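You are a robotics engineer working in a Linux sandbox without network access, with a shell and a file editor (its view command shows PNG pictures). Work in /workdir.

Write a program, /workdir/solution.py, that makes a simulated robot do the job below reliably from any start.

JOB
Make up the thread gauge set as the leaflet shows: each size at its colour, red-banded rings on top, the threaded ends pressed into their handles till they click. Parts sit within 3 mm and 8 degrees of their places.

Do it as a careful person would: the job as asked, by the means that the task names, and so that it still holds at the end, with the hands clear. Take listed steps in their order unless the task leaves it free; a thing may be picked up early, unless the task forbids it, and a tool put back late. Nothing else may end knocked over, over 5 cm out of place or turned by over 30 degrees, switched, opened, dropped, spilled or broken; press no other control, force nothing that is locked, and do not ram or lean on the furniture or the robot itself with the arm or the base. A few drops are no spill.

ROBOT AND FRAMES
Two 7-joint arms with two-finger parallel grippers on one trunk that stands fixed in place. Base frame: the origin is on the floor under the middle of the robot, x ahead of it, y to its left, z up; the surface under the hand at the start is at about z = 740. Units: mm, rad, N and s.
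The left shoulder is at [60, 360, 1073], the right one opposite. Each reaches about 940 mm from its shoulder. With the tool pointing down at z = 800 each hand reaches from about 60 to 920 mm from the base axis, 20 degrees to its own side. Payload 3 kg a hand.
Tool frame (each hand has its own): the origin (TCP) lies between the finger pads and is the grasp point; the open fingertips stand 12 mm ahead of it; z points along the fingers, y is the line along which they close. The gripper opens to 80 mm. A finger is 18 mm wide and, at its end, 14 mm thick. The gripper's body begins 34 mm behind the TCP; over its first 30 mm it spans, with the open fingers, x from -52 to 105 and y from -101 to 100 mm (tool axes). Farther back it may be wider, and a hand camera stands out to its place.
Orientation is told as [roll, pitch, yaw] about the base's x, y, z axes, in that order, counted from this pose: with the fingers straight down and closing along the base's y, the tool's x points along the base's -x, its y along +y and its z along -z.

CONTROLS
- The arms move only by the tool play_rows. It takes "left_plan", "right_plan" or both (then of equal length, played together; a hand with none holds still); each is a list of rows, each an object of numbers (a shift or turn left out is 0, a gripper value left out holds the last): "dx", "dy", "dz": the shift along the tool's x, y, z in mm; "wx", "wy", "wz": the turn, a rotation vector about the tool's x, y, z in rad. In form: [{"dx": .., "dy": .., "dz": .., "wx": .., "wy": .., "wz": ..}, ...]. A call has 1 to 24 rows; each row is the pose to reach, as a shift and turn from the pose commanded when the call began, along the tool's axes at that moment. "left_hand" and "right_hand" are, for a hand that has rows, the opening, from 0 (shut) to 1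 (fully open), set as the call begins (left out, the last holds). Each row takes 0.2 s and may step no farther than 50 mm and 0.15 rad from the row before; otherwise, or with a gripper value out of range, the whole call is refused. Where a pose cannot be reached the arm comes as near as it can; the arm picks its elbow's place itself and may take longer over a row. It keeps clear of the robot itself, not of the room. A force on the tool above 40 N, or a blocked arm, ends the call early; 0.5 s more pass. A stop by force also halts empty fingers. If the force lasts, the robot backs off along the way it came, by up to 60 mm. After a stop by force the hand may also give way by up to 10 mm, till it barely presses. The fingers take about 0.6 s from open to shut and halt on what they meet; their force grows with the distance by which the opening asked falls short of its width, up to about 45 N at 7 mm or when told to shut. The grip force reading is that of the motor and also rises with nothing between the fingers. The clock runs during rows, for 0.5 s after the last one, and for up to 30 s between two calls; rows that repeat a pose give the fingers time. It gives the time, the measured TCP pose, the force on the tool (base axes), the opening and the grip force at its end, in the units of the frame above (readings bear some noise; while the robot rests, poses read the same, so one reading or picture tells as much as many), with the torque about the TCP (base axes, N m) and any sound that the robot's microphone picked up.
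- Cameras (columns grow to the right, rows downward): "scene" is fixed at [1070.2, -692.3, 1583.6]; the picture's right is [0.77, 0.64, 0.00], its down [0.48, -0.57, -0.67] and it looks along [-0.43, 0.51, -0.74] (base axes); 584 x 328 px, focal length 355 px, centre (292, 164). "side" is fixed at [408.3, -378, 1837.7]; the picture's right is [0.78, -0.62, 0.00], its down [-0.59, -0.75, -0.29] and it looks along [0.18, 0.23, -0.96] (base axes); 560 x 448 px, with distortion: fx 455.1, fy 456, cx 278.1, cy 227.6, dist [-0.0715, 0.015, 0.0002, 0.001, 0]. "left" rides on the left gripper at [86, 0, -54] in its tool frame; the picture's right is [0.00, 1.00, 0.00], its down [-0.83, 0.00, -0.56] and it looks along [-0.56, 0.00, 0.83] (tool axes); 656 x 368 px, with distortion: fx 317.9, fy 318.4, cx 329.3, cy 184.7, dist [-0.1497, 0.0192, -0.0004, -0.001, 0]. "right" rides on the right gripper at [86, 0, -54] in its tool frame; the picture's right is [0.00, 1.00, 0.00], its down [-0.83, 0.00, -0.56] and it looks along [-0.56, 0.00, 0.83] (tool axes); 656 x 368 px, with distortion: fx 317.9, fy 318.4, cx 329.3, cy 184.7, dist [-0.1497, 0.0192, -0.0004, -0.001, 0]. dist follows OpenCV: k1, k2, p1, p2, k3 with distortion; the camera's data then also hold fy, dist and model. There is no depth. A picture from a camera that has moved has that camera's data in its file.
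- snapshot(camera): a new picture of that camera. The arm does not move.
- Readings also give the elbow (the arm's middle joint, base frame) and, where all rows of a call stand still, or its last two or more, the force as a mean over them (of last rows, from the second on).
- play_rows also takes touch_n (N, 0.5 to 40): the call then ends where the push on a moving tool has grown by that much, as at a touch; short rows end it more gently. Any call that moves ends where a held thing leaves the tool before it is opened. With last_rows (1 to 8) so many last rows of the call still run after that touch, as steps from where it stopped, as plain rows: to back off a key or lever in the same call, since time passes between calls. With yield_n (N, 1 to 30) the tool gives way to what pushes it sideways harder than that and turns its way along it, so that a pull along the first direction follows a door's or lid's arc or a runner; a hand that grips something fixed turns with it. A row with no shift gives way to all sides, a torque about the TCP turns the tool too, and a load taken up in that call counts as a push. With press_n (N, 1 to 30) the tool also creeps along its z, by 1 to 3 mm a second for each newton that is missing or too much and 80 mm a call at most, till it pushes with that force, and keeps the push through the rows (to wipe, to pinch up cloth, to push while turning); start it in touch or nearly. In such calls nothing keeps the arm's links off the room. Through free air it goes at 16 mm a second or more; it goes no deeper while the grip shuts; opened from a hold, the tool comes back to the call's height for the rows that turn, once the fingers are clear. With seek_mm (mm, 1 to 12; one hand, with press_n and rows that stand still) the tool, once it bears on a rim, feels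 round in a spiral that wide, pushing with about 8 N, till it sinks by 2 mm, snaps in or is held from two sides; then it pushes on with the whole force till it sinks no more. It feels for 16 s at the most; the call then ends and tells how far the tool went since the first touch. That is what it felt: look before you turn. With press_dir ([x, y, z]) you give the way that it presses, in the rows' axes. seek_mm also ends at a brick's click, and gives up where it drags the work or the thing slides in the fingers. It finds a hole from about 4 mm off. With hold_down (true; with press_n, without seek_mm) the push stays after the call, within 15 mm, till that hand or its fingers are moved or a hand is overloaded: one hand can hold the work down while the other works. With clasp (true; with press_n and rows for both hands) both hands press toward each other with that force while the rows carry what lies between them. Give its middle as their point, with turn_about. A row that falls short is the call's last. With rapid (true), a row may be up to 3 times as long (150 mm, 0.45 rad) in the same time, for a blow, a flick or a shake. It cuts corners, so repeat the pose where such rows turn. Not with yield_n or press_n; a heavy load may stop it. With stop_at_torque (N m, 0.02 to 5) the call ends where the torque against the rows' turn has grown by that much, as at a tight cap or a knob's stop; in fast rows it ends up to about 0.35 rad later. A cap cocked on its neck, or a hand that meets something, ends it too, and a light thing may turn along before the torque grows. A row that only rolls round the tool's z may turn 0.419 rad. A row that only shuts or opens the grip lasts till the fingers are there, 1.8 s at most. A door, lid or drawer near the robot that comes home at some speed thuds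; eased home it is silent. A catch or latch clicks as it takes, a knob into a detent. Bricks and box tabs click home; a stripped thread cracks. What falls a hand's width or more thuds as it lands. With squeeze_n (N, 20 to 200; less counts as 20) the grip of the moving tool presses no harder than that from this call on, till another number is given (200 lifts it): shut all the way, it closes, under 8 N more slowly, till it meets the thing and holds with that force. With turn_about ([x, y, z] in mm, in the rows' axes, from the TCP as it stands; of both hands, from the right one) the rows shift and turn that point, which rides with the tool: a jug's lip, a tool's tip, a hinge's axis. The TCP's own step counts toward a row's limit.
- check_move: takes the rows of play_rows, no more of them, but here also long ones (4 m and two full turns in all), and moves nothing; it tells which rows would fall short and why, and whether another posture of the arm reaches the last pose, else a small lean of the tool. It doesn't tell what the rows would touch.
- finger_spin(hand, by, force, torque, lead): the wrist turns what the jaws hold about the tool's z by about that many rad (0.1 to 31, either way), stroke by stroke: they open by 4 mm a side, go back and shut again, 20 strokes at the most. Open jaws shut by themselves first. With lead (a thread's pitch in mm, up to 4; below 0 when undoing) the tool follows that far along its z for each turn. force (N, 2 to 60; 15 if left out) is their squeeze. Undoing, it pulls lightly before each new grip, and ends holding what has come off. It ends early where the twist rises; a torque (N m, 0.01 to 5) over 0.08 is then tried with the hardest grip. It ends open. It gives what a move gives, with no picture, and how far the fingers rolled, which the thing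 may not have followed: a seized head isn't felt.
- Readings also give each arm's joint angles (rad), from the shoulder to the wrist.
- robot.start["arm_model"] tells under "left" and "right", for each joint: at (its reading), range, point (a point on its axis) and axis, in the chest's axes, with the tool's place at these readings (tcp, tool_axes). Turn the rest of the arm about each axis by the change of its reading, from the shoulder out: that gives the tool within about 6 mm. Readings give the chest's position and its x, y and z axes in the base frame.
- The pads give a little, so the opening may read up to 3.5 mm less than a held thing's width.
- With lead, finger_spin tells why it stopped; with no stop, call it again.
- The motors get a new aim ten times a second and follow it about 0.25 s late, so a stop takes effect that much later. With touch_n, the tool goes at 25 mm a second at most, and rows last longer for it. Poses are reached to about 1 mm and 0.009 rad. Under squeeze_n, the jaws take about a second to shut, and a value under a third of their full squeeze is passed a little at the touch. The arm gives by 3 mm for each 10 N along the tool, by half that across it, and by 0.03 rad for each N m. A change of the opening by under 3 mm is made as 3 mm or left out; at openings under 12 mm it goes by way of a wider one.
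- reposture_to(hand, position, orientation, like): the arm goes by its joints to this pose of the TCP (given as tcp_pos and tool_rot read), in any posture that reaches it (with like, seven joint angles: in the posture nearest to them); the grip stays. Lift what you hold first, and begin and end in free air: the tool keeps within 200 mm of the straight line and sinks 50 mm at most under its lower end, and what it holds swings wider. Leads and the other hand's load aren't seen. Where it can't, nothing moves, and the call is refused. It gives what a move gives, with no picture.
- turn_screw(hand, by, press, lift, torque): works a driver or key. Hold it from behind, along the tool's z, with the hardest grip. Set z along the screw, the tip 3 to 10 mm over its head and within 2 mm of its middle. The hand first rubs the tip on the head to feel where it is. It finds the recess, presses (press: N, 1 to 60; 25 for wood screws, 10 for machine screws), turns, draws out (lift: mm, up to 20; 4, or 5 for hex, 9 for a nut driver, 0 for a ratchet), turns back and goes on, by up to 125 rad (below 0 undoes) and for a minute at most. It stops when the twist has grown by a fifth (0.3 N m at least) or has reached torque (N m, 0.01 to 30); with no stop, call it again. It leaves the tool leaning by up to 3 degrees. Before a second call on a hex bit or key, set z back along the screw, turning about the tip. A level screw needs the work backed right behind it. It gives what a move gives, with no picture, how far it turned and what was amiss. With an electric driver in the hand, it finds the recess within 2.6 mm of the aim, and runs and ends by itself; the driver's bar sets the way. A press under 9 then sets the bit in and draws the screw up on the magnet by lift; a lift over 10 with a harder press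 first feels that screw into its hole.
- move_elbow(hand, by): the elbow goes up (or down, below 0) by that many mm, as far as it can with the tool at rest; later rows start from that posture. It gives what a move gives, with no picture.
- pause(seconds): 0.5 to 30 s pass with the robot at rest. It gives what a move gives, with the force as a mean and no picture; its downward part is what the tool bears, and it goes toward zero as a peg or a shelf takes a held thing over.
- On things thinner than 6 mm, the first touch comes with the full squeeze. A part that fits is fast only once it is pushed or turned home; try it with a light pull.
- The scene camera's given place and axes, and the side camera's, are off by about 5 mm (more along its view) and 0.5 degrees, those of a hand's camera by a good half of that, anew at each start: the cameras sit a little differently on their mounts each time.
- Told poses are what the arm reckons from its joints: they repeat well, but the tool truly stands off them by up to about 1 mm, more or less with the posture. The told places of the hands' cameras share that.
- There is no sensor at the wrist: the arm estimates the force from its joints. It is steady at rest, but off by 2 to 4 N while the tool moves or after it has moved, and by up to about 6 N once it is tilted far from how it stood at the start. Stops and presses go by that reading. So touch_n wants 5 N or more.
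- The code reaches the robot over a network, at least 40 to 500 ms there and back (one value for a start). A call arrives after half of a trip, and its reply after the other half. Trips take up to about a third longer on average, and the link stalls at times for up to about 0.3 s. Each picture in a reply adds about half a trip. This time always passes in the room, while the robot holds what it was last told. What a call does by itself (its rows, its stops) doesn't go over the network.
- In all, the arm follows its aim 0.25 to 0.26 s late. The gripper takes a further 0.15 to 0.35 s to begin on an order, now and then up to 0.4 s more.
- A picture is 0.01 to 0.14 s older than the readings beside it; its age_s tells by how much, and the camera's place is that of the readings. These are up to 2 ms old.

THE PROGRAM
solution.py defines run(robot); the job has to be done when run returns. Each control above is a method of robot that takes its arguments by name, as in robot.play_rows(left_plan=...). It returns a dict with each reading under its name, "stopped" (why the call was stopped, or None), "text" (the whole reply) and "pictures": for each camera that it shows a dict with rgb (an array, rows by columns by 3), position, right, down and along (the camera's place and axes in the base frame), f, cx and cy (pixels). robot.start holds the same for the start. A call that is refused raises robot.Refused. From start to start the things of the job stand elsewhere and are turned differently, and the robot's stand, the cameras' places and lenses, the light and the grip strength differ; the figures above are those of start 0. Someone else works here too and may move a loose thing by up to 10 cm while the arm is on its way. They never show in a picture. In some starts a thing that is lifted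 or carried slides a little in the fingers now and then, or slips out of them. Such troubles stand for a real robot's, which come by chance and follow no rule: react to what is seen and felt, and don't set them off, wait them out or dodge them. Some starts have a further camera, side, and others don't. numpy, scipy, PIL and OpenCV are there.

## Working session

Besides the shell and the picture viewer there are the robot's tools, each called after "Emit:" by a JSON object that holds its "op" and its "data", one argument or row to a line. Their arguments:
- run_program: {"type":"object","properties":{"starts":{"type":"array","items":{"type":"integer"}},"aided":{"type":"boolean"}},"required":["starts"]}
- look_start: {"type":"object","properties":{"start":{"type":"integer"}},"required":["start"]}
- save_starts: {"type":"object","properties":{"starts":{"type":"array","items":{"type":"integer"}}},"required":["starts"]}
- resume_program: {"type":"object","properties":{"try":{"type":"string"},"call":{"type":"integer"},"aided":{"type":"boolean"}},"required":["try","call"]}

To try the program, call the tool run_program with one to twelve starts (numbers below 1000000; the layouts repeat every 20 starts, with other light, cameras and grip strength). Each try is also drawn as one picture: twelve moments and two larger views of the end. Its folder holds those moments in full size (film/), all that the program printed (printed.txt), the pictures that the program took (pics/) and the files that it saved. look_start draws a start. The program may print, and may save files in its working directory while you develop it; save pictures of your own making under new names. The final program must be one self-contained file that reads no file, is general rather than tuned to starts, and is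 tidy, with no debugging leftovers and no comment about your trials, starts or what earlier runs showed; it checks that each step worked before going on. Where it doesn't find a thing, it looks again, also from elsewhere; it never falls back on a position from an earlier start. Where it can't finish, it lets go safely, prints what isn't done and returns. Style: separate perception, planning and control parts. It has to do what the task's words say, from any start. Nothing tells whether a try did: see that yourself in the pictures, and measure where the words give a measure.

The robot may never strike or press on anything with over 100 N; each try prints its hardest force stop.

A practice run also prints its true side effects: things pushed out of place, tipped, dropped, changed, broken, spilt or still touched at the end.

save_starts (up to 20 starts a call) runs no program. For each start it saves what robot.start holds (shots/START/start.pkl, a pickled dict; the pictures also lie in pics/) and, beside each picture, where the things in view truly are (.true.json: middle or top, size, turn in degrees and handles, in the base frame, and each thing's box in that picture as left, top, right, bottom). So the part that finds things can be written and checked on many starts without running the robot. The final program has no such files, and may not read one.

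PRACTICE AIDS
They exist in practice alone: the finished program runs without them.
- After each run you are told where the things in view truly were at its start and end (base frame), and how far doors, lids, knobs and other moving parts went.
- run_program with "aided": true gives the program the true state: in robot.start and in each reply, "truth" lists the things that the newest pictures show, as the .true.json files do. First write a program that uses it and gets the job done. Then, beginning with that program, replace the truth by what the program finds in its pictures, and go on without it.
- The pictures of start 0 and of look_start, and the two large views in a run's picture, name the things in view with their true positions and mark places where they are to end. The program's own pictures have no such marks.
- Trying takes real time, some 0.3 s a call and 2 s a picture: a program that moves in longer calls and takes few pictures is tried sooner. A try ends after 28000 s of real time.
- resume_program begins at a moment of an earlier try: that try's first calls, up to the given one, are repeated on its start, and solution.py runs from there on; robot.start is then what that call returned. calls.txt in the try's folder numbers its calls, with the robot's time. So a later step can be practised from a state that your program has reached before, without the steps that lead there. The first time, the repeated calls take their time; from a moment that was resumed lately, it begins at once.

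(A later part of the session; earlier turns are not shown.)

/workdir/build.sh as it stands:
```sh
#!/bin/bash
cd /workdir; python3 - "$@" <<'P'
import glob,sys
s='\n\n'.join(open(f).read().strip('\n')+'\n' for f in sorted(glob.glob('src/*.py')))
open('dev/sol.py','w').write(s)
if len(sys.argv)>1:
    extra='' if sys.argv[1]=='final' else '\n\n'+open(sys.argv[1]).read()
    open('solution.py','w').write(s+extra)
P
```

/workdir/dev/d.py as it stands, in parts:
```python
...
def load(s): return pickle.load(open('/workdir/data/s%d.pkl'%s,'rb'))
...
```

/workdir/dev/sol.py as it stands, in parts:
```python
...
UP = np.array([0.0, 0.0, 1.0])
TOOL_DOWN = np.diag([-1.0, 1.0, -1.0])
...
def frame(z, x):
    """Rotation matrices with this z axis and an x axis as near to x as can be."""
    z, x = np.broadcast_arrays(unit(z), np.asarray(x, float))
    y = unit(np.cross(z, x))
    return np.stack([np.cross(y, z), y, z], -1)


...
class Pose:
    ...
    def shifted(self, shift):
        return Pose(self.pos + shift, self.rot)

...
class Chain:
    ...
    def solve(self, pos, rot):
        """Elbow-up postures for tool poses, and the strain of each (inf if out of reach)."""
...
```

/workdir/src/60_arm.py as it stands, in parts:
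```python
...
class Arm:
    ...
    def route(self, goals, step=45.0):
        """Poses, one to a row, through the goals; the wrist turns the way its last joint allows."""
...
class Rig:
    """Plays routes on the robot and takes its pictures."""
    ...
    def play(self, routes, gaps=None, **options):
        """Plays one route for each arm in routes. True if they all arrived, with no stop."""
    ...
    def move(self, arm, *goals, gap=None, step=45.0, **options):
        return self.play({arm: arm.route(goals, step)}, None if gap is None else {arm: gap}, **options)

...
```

View /workdir/v/a.png

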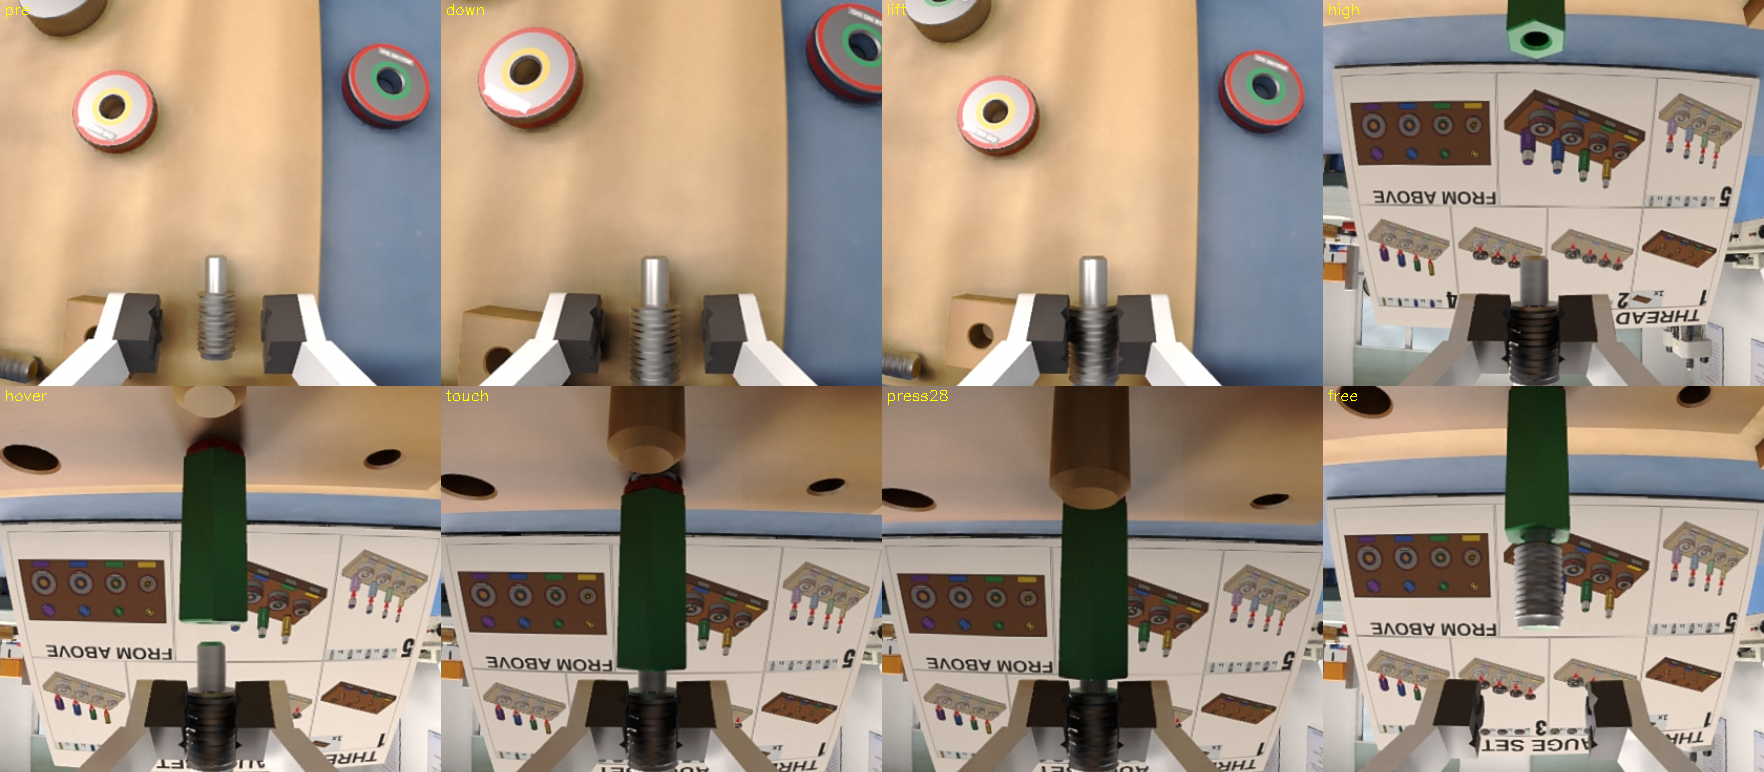

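```bash
cd /workdir; cat > dev/t_end2.py <<'E'
import pickle,time
np.set_printoptions(precision=1,suppress=True,linewidth=200)
LOG=[]
def run(robot):
    S=dict(pickle.load(open('/workdir/shots/11/start.pkl','rb')))
    S.update(robot.play_rows(left_plan=[{}])); robot.start=S
    rig=Rig(robot); L,R=rig.arms['left'],rig.arms['right']; T={}
    note=rig.note
    def n2(r): note(r); rig.text=r['text']; rig.keys=list(r)
    rig.note=n2
    def snap(tag,*names):
        o=robot.snapshot(camera='left')
        for t in o['truth']: T[t['name']]=t
        LOG.append(dict(tag=tag,side='left',pic=o['pictures']['left'],truth=o['truth'],pos=L.pose.pos,rot=L.pose.rot,gap=L.gap))
        print(tag,L.pose.pos,L.force,L.gap,(rig.stopped or '')[:60],rig.heard.strip(),[(T[n]['centre'],T[n]['tilt']) for n in names if n in T],round(time.time()-t0)); rig.heard=''
        pickle.dump(LOG,open('log.pkl','wb'))
    t0=time.time(); H='green plug gauge handle'; E='sixteen millimetre go end'
    g=Pose(np.array([502,65,869+12.]),TOOL_DOWN)
    rig.move(L,g.shifted([0,0,40]),gap=0); snap('hover',E,H)
    rig.move(L,g.shifted([0,0,-6]),touch_n=6); snap('touch',E,H)
    for n in (15,22,30):
        rig.move(L,*[L.aim]*8,press_n=n); snap('press%d'%n,E,H)
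    print(rig.text)
    rig.move(L,L.aim.shifted([0,0,-9]),step=1); print(rig.text); snap('push',E,H)
    rig.move(L,g.shifted([0,0,30]),gap=60); snap('free',E,H)
E
./build.sh dev/t_end2.py
```

```text
(no output)
```

Emit:
{"op": "resume_program", "data": {
  "try": "010_start11",
  "call": 39,
  "aided": true
}}

```text
start 11: the program ran to its end; ended at 77 s after 15 calls; force stops 1, the hardest at 41 N; side effects: none; picture: runs/011_start11/film.png
truly, at the start (base frame, mm): twelve millimetre go ring middle [310.0, 151.0, 747.0], turned 96.0 degrees; twelve millimetre no-go ring middle [428.0, 282.0, 757.0], turned 157.0 degrees; yellow plug gauge handle middle [555.0, 290.0, 791.0], turned -90.0 degrees; sixteen millimetre go ring middle [468.0, 215.0, 760.0], turned -90.0 degrees; sixteen millimetre no-go ring middle [294.0, 252.0, 746.0], turned -16.0 degrees; green plug gauge handle middle [562.0, 132.0, 789.0], turned 114.0 degrees; twenty millimetre go ring middle [288.0, -168.0, 749.0], turned 168.0 degrees; twenty millimetre no-go ring middle [468.0, -273.0, 758.0], turned -90.0 degrees; blue plug gauge handle middle [555.0, -340.0, 764.0], turned 3.0 degrees; twenty-four millimetre go ring middle [468.0, -185.0, 762.0], turned -90.0 degrees; twenty-four millimetre no-go ring middle [350.0, -271.0, 759.0], turned -116.0 degrees; purple plug gauge handle middle [555.0, -190.0, 791.0], turned -90.0 degrees; twelve millimetre go end middle [472.0, 401.0, 758.0], turned -90.0 degrees; sixteen millimetre go end middle [375.0, 364.0, 760.0], turned 4.0 degrees; twenty millimetre go end middle [505.0, -350.0, 775.0], turned -90.0 degrees; twenty-four millimetre go end middle [448.0, -380.0, 764.0], turned -30.0 degrees
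truly, at the end (base frame, mm): twelve millimetre go ring middle [310.0, 151.0, 747.0], turned 96.0 degrees; twelve millimetre no-go ring middle [428.0, 282.0, 757.0], turned 157.0 degrees; yellow plug gauge handle middle [555.0, 290.0, 791.0], turned -90.0 degrees; sixteen millimetre go ring middle [468.0, 215.0, 760.0], turned -90.0 degrees; sixteen millimetre no-go ring middle [294.0, 252.0, 746.0], turned -16.0 degrees; green plug gauge handle middle [503.0, 65.0, 800.0], turned 90.0 degrees; twenty millimetre go ring middle [288.0, -168.0, 749.0], turned 168.0 degrees; twenty millimetre no-go ring middle [468.0, -273.0, 758.0], turned -90.0 degrees; blue plug gauge handle middle [555.0, -340.0, 764.0], turned 3.0 degrees; twenty-four millimetre go ring middle [468.0, -185.0, 762.0], turned -90.0 degrees; twenty-four millimetre no-go ring middle [350.0, -271.0, 759.0], turned -116.0 degrees; purple plug gauge handle middle [555.0, -190.0, 791.0], turned -90.0 degrees; twelve millimetre go end middle [472.0, 401.0, 758.0], turned -90.0 degrees; sixteen millimetre go end middle [503.0, 65.0, 843.0], turned -168.0 degrees; twenty millimetre go end middle [505.0, -350.0, 775.0], turned -90.0 degrees; twenty-four millimetre go end middle [448.0, -380.0, 764.0], turned -30.0 degrees
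 the force on the tool changed   [([502.0, 65.0, 848.0], 1), ([503.0, 65.0, 800.0], 0)] 9
press15 [502.9  65.  880.4] [-2.2 -0.9 14.2] 0.0   [([503.0, 65.0, 847.0], 0), ([503.0, 65.0, 800.0], 0)] 20
press22 [502.7  64.6 876.2] [-2.7  0.6 23.3] 0.0  snap [([503.0, 64.0, 843.0], 0), ([503.0, 64.0, 800.0], 0)] 34
press30 [503.   64.5 876.2] [-3.8  0.2 31.1] 0.0   [([503.0, 64.0, 843.0], 0), ([503.0, 64.0, 800.0], 0)] 47
clock: 71.9
left_tcp_pos: [503.0, 64.5, 876.2]
left_tool_rot: [-0.007, -0.002, -0.004]
left_force: [-3.8, 0.2, 31.1]
left_mean force: [-3.9, 0.4, 29.53]
left_wrist_torque: [0.16, 0.14, 0.18]
left_finger_gap: 0.0
left_grip_force: 28.0
left_joint angles: [-1.307, -0.84, 1.861, 2.206, 1.056, 0.967, -0.099]
left_elbow: [71.1, 96.8, 1267.2]
right_tcp_pos: [420.2, -429.6, 1050.2]
right_tool_rot: [0.0, 0.0, 0.0]
right_force: [0.9, -0.1, 1.6]
right_mean force: [0.96, -0.15, 1.66]
right_wrist_torque: [-0.09, 0.1, 0.1]
right_finger_gap: 80.1
right_grip_force: 0.0
right_joint angles: [0.021, -0.55, -0.202, 2.656, -0.124, 1.03, -0.089]
right_elbow: [-36.1, -378.9, 1385.1]
left joints allow a turn about the tool's z of: [4.014, -2.269]
chest position: [-0.7, 0.1, 1073.0]
chest axes: [[1.0, 0.0, 0.0006], [0.0, 1.0, 0.0], [-0.0006, 0.0, 1.0]]
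clock: 74.1
left_tcp_pos: [504.8, 64.2, 876.5]
left_tool_rot: [-0.007, -0.004, -0.002]
left_force: [0.1, 1.4, 1.4]
left_wrist_torque: [-0.17, 0.22, 0.25]
left_finger_gap: 2.1
left_grip_force: 0.1
left_joint angles: [-1.309, -0.84, 1.861, 2.203, 1.054, 0.967, -0.099]
left_elbow: [72.0, 97.0, 1266.9]
right_tcp_pos: [420.7, -429.5, 1050.0]
right_tool_rot: [0.0, 0.0, 0.0]
right_force: [1.5, -0.3, 1.6]
right_wrist_torque: [-0.12, 0.2, 0.13]
right_finger_gap: 80.1
right_grip_force: 0.1
right_joint angles: [0.021, -0.55, -0.202, 2.656, -0.124, 1.03, -0.089]
right_elbow: [-36.1, -378.9, 1385.1]
left joints allow a turn about the tool's z of: [4.014, -2.269]
chest position: [-0.0, 0.0, 1073.1]
chest axes: [[1.0, 0.0, 0.0001], [0.0, 1.0, -0.0001], [-0.0001, 0.0001, 1.0]]
stops so far: 1, the hardest at 41 N
stopped in row 5 (left hand): the force on the tool passed its limit at 41 N (the readings are from after the stop); the commanded pose is now the measured one
push [504.8  64.2 876.5] [0.1 1.4 1.4] 2.1 stopped in row 5 (left hand): the force on the tool passed i  [([503.0, 62.0, 844.0], 2), ([503.0, 63.0, 801.0], 2)] 56
free [501.1  65.7 910.2] [-1.7 -0.6 -1.3] 60.2   [([503.0, 65.0, 843.0], 0), ([503.0, 65.0, 800.0], 0)] 62
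```

```bash
cd /workdir; head -3 runs/011_start11/printed.txt | cut -c1-200
python3 - <<'E'
import pickle
S=pickle.load(open('shots/11/start.pkl','rb')); print(S['arm_model']['left']['range'])
E
cat > dev/t_tip.py <<'E'
import pickle,time
np.set_printoptions(precision=2,suppress=True,linewidth=200)
def run(robot):
    rig=Rig(robot); L,R=rig.arms['left'],rig.arms['right']; t0=time.time()
    rig.play({R:R.route([Pose(np.array([420,-430,1050.]),TOOL_DOWN)]),L:L.route([Pose(np.array([420,490,900.]),TOOL_DOWN)])},{L:30})
    for deg in (0,20,45,-30):
        b=np.radians(deg); s=np.array([0,-1.,0]) if deg>=0 else np.array([-1.,0,0])
        rot=frame(np.sin(b)*s-np.cos(b)*UP,s); low=12*np.cos(b)+9*abs(np.sin(b))
        g=Pose(np.array([420,490,740+low]),rot)
        rig.move(L,g.shifted([0,0,80]),g.shifted([0,0,30])); rig.move(L,g.shifted([0,0,6]),touch_n=7); print(deg,'free',L.pose.pos-g.pos,L.force,rig.stopped and rig.stopped[:30])
        for dz in (3,1.5,0,-1.5,-3):
            rig.move(L,g.shifted([0,0,dz])); print('   ',dz,L.pose.pos-g.pos,L.force,round(time.time()-t0))
            L.aim=g.shifted([0,0,dz])
        rig.move(L,g.shifted([0,0,80])); print('   q',L.joints,L.chain.solve(L.pose.pos[None],L.pose.rot[None]))
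E
./build.sh dev/t_tip.py
```

```text
hover [501.4  65.  921.6] [-1.8 -1.5 -0.4] 0.0   [([502.0, 65.0, 848.0], 2), ([503.0, 65.0, 800.0], 0)] 3
touch [502.1  65.3 880.6] [-0.7 -0.8 -0.4] 0.0 stopped in row 2 (left hand): the force on the tool changed   [([502.0, 65.0, 848.0], 1), ([503.0, 65.0, 800.0], 0)] 9
press15 [502.9  65.  880.4] [-2.2 -0.9 14.2] 0.0   [([503.0, 65.0, 847.0], 0), ([503.0, 65.0, 800.0], 0)] 20
[[-2.86234, 2.86234], [-1.72788, 1.72788], [-2.86234, 2.86234], [0.10472, 3.03687], [-2.86234, 2.86234], [-0.57596, 3.12414], [-3.64774, 2.07694]]
```

Emit:
{"op": "run_program", "data": {
  "starts": [11],
  "aided": true
}}

```text
start 11: the program ran to its end; ended at 48 s after 33 calls; force stops 0; side effects: none; picture: runs/012_start11/film.png
truly, at the start (base frame, mm): twelve millimetre go ring middle [310.0, 151.0, 747.0], turned 96.0 degrees; twelve millimetre no-go ring middle [428.0, 282.0, 757.0], turned 157.0 degrees; yellow plug gauge handle middle [555.0, 290.0, 791.0], turned -90.0 degrees; sixteen millimetre go ring middle [468.0, 215.0, 760.0], turned -90.0 degrees; sixteen millimetre no-go ring middle [294.0, 252.0, 746.0], turned -16.0 degrees; green plug gauge handle middle [562.0, 132.0, 789.0], turned 114.0 degrees; twenty millimetre go ring middle [288.0, -168.0, 749.0], turned 168.0 degrees; twenty millimetre no-go ring middle [468.0, -273.0, 758.0], turned -90.0 degrees; blue plug gauge handle middle [555.0, -340.0, 764.0], turned 3.0 degrees; twenty-four millimetre go ring middle [468.0, -185.0, 762.0], turned -90.0 degrees; twenty-four millimetre no-go ring middle [350.0, -271.0, 759.0], turned -116.0 degrees; purple plug gauge handle middle [555.0, -190.0, 791.0], turned -90.0 degrees; twelve millimetre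 go end middle [472.0, 401.0, 758.0], turned -90.0 degrees; sixteen millimetre go end middle [375.0, 364.0, 760.0], turned 4.0 degrees; twenty millimetre go end middle [505.0, -350.0, 775.0], turned -90.0 degrees; twenty-four millimetre go end middle [448.0, -380.0, 764.0], turned -30.0 degrees
truly, at the end (base frame, mm): twelve millimetre go ring middle [310.0, 151.0, 747.0], turned 96.0 degrees; twelve millimetre no-go ring middle [428.0, 282.0, 757.0], turned 157.0 degrees; yellow plug gauge handle middle [555.0, 290.0, 791.0], turned -90.0 degrees; sixteen millimetre go ring middle [468.0, 215.0, 760.0], turned -90.0 degrees; sixteen millimetre no-go ring middle [294.0, 252.0, 746.0], turned -16.0 degrees; green plug gauge handle middle [562.0, 132.0, 789.0], turned 114.0 degrees; twenty millimetre go ring middle [288.0, -168.0, 749.0], turned 168.0 degrees; twenty millimetre no-go ring middle [468.0, -273.0, 758.0], turned -90.0 degrees; blue plug gauge handle middle [555.0, -340.0, 764.0], turned 3.0 degrees; twenty-four millimetre go ring middle [468.0, -185.0, 762.0], turned -90.0 degrees; twenty-four millimetre no-go ring middle [350.0, -271.0, 759.0], turned -116.0 degrees; purple plug gauge handle middle [555.0, -190.0, 791.0], turned -90.0 degrees; twelve millimetre go end middle [472.0, 401.0, 758.0], turned -90.0 degrees; sixteen millimetre go end middle [375.0, 364.0, 760.0], turned 4.0 degrees; twenty millimetre go end middle [505.0, -350.0, 775.0], turned -90.0 degrees; twenty-four millimetre go end middle [448.0, -380.0, 764.0], turned -30.0 degrees
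0 free [-0.4 -0.7  5.7] [ 0.1  0.3 -0.1] None
    3 [0.5 0.2 2.9] [-0.2  0.3 -1.3] 7
    1.5 [ 0.2 -0.2  1.5] [-0.4  1.5 -0.3] 8
    0 [ 0.3 -0.1  0.5] [-0.9  1.   0.3] 9
    -1.5 [ 0.3 -0.1  0.5] [-2.1  1.   5. ] 10
    -3 [ 0.3 -0.1  0.5] [-2.9  0.8  7.9] 11
   q [-0.11  0.07 -0.22  2.78  0.04  0.29  1.19] (array([[-0.35,  0.07, -0.  ,  2.78, -0.01,  0.29,  1.23]]), array([0.14]))
20 free [ 0.   -0.7   5.95] [-0.5 -1.6  0.6] None
    3 [0.3  0.1  2.95] [-1.6 -1.5 -0.8] 17
    1.5 [0.3  0.1  1.45] [-0.1 -0.7 -1.3] 18
    0 [0.3  0.1  0.35] [-0.1 -0.9 -0.5] 19
    -1.5 [0.4  0.1  0.35] [-1.1 -1.4  4.5] 19
    -3 [0.4  0.1  0.35] [-2.1 -1.8  7.7] 20
   q [-0.24  0.11 -0.16  2.65  0.6   0.61  0.63] (array([[-0.41,  0.11, -0.  ,  2.65,  0.58,  0.6 ,  0.65]]), array([0.04]))
45 free [0.4  0.2  6.35] [-0.4  1.6 -1.7] None
    3 [0.1  0.1  2.25] [-0.6  0.6 -0.8] 26
    1.5 [0.3  0.1  1.65] [-0.1  1.2 -1.1] 27
    0 [0.2  0.1  0.25] [-0.4 -0.2  1.5] 28
    -1.5 [0.2  0.1  0.25] [-0.9 -1.   6. ] 29
    -3 [0.2  0.1  0.25] [-1.6 -1.6  9.4] 30
   q [-0.39  0.27 -0.19  2.46  0.78  1.09  0.36] (array([[-0.55,  0.26, -0.04,  2.46,  0.75,  1.07,  0.39]]), array([0.05]))
-30 free [-0.2   0.3   5.81] [-1.9 -1.9 -0.4] None
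    3 [ 0.4  -0.2   2.71] [-0.4  0.  -1.3] 37
    1.5 [0.2  0.1  1.51] [-1.2 -1.2 -0.9] 38
    0 [0.1  0.1  0.31] [-1.2 -1.2  1.8] 39
    -1.5 [0.1  0.1  0.31] [-1.4 -1.3  6.4] 40
    -3 [0.1  0.1  0.31] [-1.5 -1.5  8.9] 41
   q [-0.22  0.1  -0.04  2.66  2.36  0.19 -2.59] (array([[-0.42,  0.11,  0.15,  2.65,  2.38,  0.17, -2.63]]), array([0.5]))
```

```bash
cd /workdir && ls src dev && wc -l src/*
```

```text
dev:
__pycache__
ba.py
cam.py
d.py
e1.py
e10.py
e2.py
e3.py
e4.py
e5.py
e6.py
e7.py
e8.py
e9.py
edges.py
mont.py
probe.py
sol.py
t0.py
t_end.py
t_end2.py
t_survey.py
t_tip.py

src:
00_head.py
10_geometry.py
12_solids.py
14_models.py
19_colour.py
20_view.py
24_fit.py
26_search.py
40_chain.py
60_arm.py
   15 src/00_head.py
   85 src/10_geometry.py
   74 src/12_solids.py
   92 src/14_models.py
   20 src/19_colour.py
   72 src/20_view.py
  132 src/24_fit.py
  155 src/26_search.py
   67 src/40_chain.py
  100 src/60_arm.py
  812 total
```

```bash
cd /workdir && cat src/00_head.py src/10_geometry.py src/12_solids.py src/14_models.py
```

```text
"""Makes up the thread gauge set in the leaflet's order: go rings, no-go rings, handles, ends.

Perception fits models of the stand and the parts to the hand cameras' pictures.
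Planning picks views, grasps and placings that the arm reaches and that keep clear of the rest.
Control moves the arms, feels for contact, and checks each step before the next one.
Units are mm, rad and N, in the base frame unless a name says otherwise.
"""

import copy
from dataclasses import dataclass, field

import cv2
import numpy as np
from scipy import ndimage
from scipy.spatial.transform import Rotation
# ======================================================================================
# Geometry
# ======================================================================================

UP = np.array([0.0, 0.0, 1.0])
TOOL_DOWN = np.diag([-1.0, 1.0, -1.0])


def unit(v):
    v = np.asarray(v, float)
    return v / (np.linalg.norm(v, axis=-1, keepdims=True) + 1e-12)


def turn(rotvec):
    """Rotation matrices of rotation vectors."""
    rotvec = np.asarray(rotvec, float)
    return Rotation.from_rotvec(rotvec.reshape(-1, 3)).as_matrix().reshape(rotvec.shape + (3,))


def rotvec_of(rot):
    return Rotation.from_matrix(rot.reshape(-1, 3, 3)).as_rotvec().reshape(rot.shape[:-1])


def turn_z(angle):
    return turn(np.asarray(angle, float)[..., None] * UP)


def heading(angle):
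    """Level unit vectors at these azimuths."""
    angle = np.asarray(angle, float)
    return np.stack([np.cos(angle), np.sin(angle), np.zeros_like(angle)], -1)


def wrap(angle, period=2 * np.pi):
    return (angle + period / 2) % period - period / 2


def swing(a, b):
    """Rotation vectors of the shortest turns from the directions a to b."""
    axis = np.cross(a, b)
    angle = np.arctan2(np.linalg.norm(axis, axis=-1), np.sum(a * b, -1))
    return unit(axis) * angle[..., None]


def frame(z, x):
    """Rotation matrices with this z axis and an x axis as near to x as can be."""
    z, x = np.broadcast_arrays(unit(z), np.asarray(x, float))
    y = unit(np.cross(z, x))
    return np.stack([np.cross(y, z), y, z], -1)


def apply(rot, v):
    return np.einsum("...ij,...j->...i", rot, v)


def lean_and_yaw(rot):
    """Splits tool orientations into a yaw of the tool pointing down, followed by a lean."""
    lean = swing(-UP, rot[..., 2])
    flat = turn(-lean) @ rot @ TOOL_DOWN
    return lean, np.arctan2(flat[..., 1, 0], flat[..., 0, 0])


def oriented(lean, yaw):
    return turn(lean) @ turn_z(yaw) @ TOOL_DOWN


@dataclass
class Pose:
    pos: np.ndarray
    rot: np.ndarray

    def world(self, points):
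        return np.asarray(points, float) @ self.rot.T + self.pos

    def local(self, points):
        return (np.asarray(points, float) - self.pos) @ self.rot

    def shifted(self, shift):
        return Pose(self.pos + shift, self.rot)

    def __mul__(self, other):
        return Pose(self.world(other.pos), self.rot @ other.rot)

    def inverse(self):
        return Pose(-self.pos @ self.rot, self.rot.T)
class Prism:
    """A convex piece of one colour, upright in its body's frame."""

    def __init__(self, corners, low, high, colour):
        self.corners, self.low, self.high, self.colour = np.array(corners, float), low, high, colour
        self.sides = np.roll(self.corners, -1, 0) - self.corners
        outward = unit(self.sides[:, ::-1] * [1, -1])
        self.normals = np.r_[np.c_[outward, np.zeros(len(outward))], [UP, -UP]]
        self.offsets = np.r_[(outward * self.corners).sum(1), high, -low]

    def depth(self, eye, rays):
        """How far along each ray the piece is met (inf where it is missed)."""
        rate = rays @ self.normals.T + 1e-12
        cross = (self.offsets - eye @ self.normals.T) / rate
        enter = np.where(rate < 0, cross, 0).max(1)
        return np.where(enter < np.where(rate > 0, cross, np.inf).min(1), enter, np.inf)

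    def clearance(self, points):
        """About how far the points lie outside the piece."""
        return (points @ self.normals.T - self.offsets).max(-1)

    def vertices(self):
        return np.array([(x, y, z) for x, y in self.corners for z in (self.low, self.high)])

    def rim(self, spacing):
        """Points round the cross-section, and the way along it at each."""
        counts = np.ceil(np.linalg.norm(self.sides, axis=1) / spacing).astype(int)
        side = np.repeat(np.arange(len(counts)), counts)
        share = np.concatenate([(np.arange(count) + 0.5) / count for count in counts])
        return self.corners[side] + share[:, None] * self.sides[side], unit(self.sides[side])

    def edges(self, eye, spacing):
        """Points on the rims and on the flanks' outline as seen from eye, and their tangents."""
        flat, along = self.rim(spacing)
        levels = (self.low, self.high) if self.high - self.low > 0.5 else (self.high,)
        points = [np.c_[flat, np.full(len(flat), z)] for z in levels]
        tangents = [np.c_[along, np.zeros(len(flat))]] * len(levels)
        facing = self.normals[:-2] @ eye > self.offsets[:-2]
        count = int((self.high - self.low) / spacing + 0.5)
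        heights = self.low + (self.high - self.low) * (np.arange(count) + 0.5) / max(count, 1)
        for corner in self.corners[facing != np.roll(facing, 1)]:
            points.append(np.c_[np.tile(corner, (count, 1)), heights])
            tangents.append(np.tile(UP, (count, 1)))
        return np.concatenate(points), np.concatenate(tangents)


def column(width, low, high, colour, sides=None, at=(0, 0)):
    """A regular prism, this wide across its flats; round unless its sides are counted."""
    sides = sides or 4 * max(4, round(width / 5))
    corners = heading((np.arange(sides) + 0.5) * 2 * np.pi / sides)[:, :2]
    return Prism(corners * width / 2 / np.cos(np.pi / sides) + at, low, high, colour)


def slab(xs, ys, low, high, colour):
    (x0, x1), (y0, y1) = sorted(xs), sorted(ys)
    return Prism([(x0, y0), (x1, y0), (x1, y1), (x0, y1)], low, high, colour)


@dataclass
class Body:
    pieces: list
    pose: Pose

    def cast(self, eye, rays):
        """The depth and the colour of what each ray meets first."""
        eye, rays = self.pose.local(eye), rays @ self.pose.rot
        depths = np.array([piece.depth(eye, rays) for piece in self.pieces])
        depth = depths.min(0)
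        colours = np.array([piece.colour for piece in self.pieces])[depths.argmin(0)]
        return depth, np.where(np.isfinite(depth), colours, ANY)

    def clearance(self, points):
        points = self.pose.local(points)
        return np.min([piece.clearance(points) for piece in self.pieces], 0)
# ======================================================================================
# What the things look like
# ======================================================================================

YELLOW, GREEN, BLUE, PURPLE, RED, DARK, STEEL, WHITE, ORANGE, WOOD, BENCH, DULL, ANY = range(13)
SIZES = (12, 16, 20, 24)
KINDS = ("go ring", "no-go ring", "handle", "end")

TABLE_Z, MAT_Z, BLOCK_Z, STAND_Z = 740.0, 752.0, 769.0, 778.0
MAT_HALF, STAND_HALF = np.array([130.0, 400.0]), np.array([66.5, 146.0])
COLUMN_Y = (113.2, 50.0, -21.1, -99.2)
PATCH_X, PEG_X, HOLE_X = -57.8, -18.0, 42.0
HOLE_DEPTH, SHANK_LENGTH = 15.0, 14.0
HANDLE_BLOCKS = ((95, 275), (95, 205), (95, -275), (95, -205))
END_BLOCKS = ((45, 365), (-40, 365), (45, -365), (-40, -365))


def peg_height(index):
    return 22.0 + 3 * index


def face(width, z, colour, layer, **options):
    """A mark on a top face; later layers cover earlier ones."""
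    return column(width, z, z + 0.02 * layer, colour, **options)


def stand_pieces():
    pieces = [slab((-66.5, 66.5), (-146, 146), MAT_Z, STAND_Z, DULL)]
    for i, (size, y) in enumerate(zip(SIZES, COLUMN_Y)):
        pieces += [slab((PATCH_X - 6, PATCH_X + 6), (y - 18, y + 18), STAND_Z, STAND_Z + 0.02, i),
                   face(size + 1.2, STAND_Z, DARK, 1, at=(HOLE_X, y)),
                   column(0.8 * size, STAND_Z, STAND_Z + peg_height(i), DULL, at=(PEG_X, y))]
    return pieces


def mat_pieces():
    pieces = [slab(MAT_HALF[0] * np.array([-1, 1]), MAT_HALF[1] * np.array([-1, 1]), TABLE_Z, MAT_Z, DULL)]
    for size, handle_at, end_at in zip(SIZES, HANDLE_BLOCKS, END_BLOCKS):
        for at, hole, width in ((handle_at, size + 0.8, size + 16.6), (end_at, 0.56 * size + 0.9, 0.56 * size + 18.9)):
            pieces += [column(width, MAT_Z, BLOCK_Z, DULL, 4, at), face(hole, BLOCK_Z, DARK, 1, at=at)]
    for x in (-1, 1):
        for y in (-1, 1):
            pieces += [slab((67 * x, 73 * x), (127 * y, 153 * y), MAT_Z, MAT_Z + 10, DULL),
                       slab((48 * x, 73 * x), (147 * y, 153 * y), MAT_Z, MAT_Z + 10, DULL)]
    return pieces


class Part:
    """One of the sixteen parts. Its frame has the origin in its middle and z upward as it is to sit."""

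    def __init__(self, kind, index):
        self.kind, self.index, self.size = kind, index, SIZES[index]
        self.name = f"M{self.size} {kind}"
        self.pose = None
        if kind == "handle":
            self.width, self.length = self.size + 5.0, 75.0
        elif kind == "end":
            self.width, self.length = float(self.size), 33 + self.size / 2
        else:
            self.width = (37.0, 44.0, 52.3, 57.3)[index]
            self.length = 14.0 + 2 * index if kind == "go ring" else 11.0 + index
        self.is_ring = kind.endswith("ring")
        self.pieces = self.shape()

    def shape(self):
        top, size, shank = self.length / 2, self.size, 0.56 * self.size
        if self.kind == "handle":
            return [column(size - 1, -top, 15 - top, STEEL), column(self.width, 15 - top, 19 - top, RED),
                    column(self.width, 19 - top, top, self.index, 6), face(shank + 1, top, DARK, 1)]
        if self.kind == "end":
            return [column(shank, -top, SHANK_LENGTH - top, STEEL), column(0.94 * size, SHANK_LENGTH - top, top - 2, STEEL),
                    column(0.86 * size, top - 2, top, STEEL), face(0.72 * size, top, self.index, 1)]
        faces = [(self.width, STEEL)] if self.kind == "go ring" else [(self.width, RED), (self.width - 5.2, STEEL)]
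        faces += [(0.84 * size + 8.3, self.index), (max(0.84 * size + 1.1, 12.2), DARK)]
        return [column(self.width, -top, top, DULL)] + [face(w, top, c, n + 1) for n, (w, c) in enumerate(faces)]

    def body(self, pose=None):
        return Body(self.pieces, pose or self.pose)


FINGER = [Prism([(0, 11), (0, -6), (15.5, -6), (15, 11)], -9.3, 9.3, DULL),
          Prism([(3, -6), (12, -36), (29, -36), (27, -22), (15.5, -6)], -10.5, 10.5, DULL)]


def finger_frames(tool, gap):
    """For each finger: x outward from its pad, y along the tool's z, z across."""
    return {s: tool * Pose(np.array([0, s * gap / 2, 0]), np.array([[0, 0, s], [s, 0, 0], [0, 1.0, 0]])) for s in (-1, 1)}


def pad_face(side):
    """The black face of a finger's pad that the hand's camera sees."""
    return [slab((0, 9.6), (-5.6, 9.45), 9 * side - 0.01, 9 * side + 0.01, DARK)]
```

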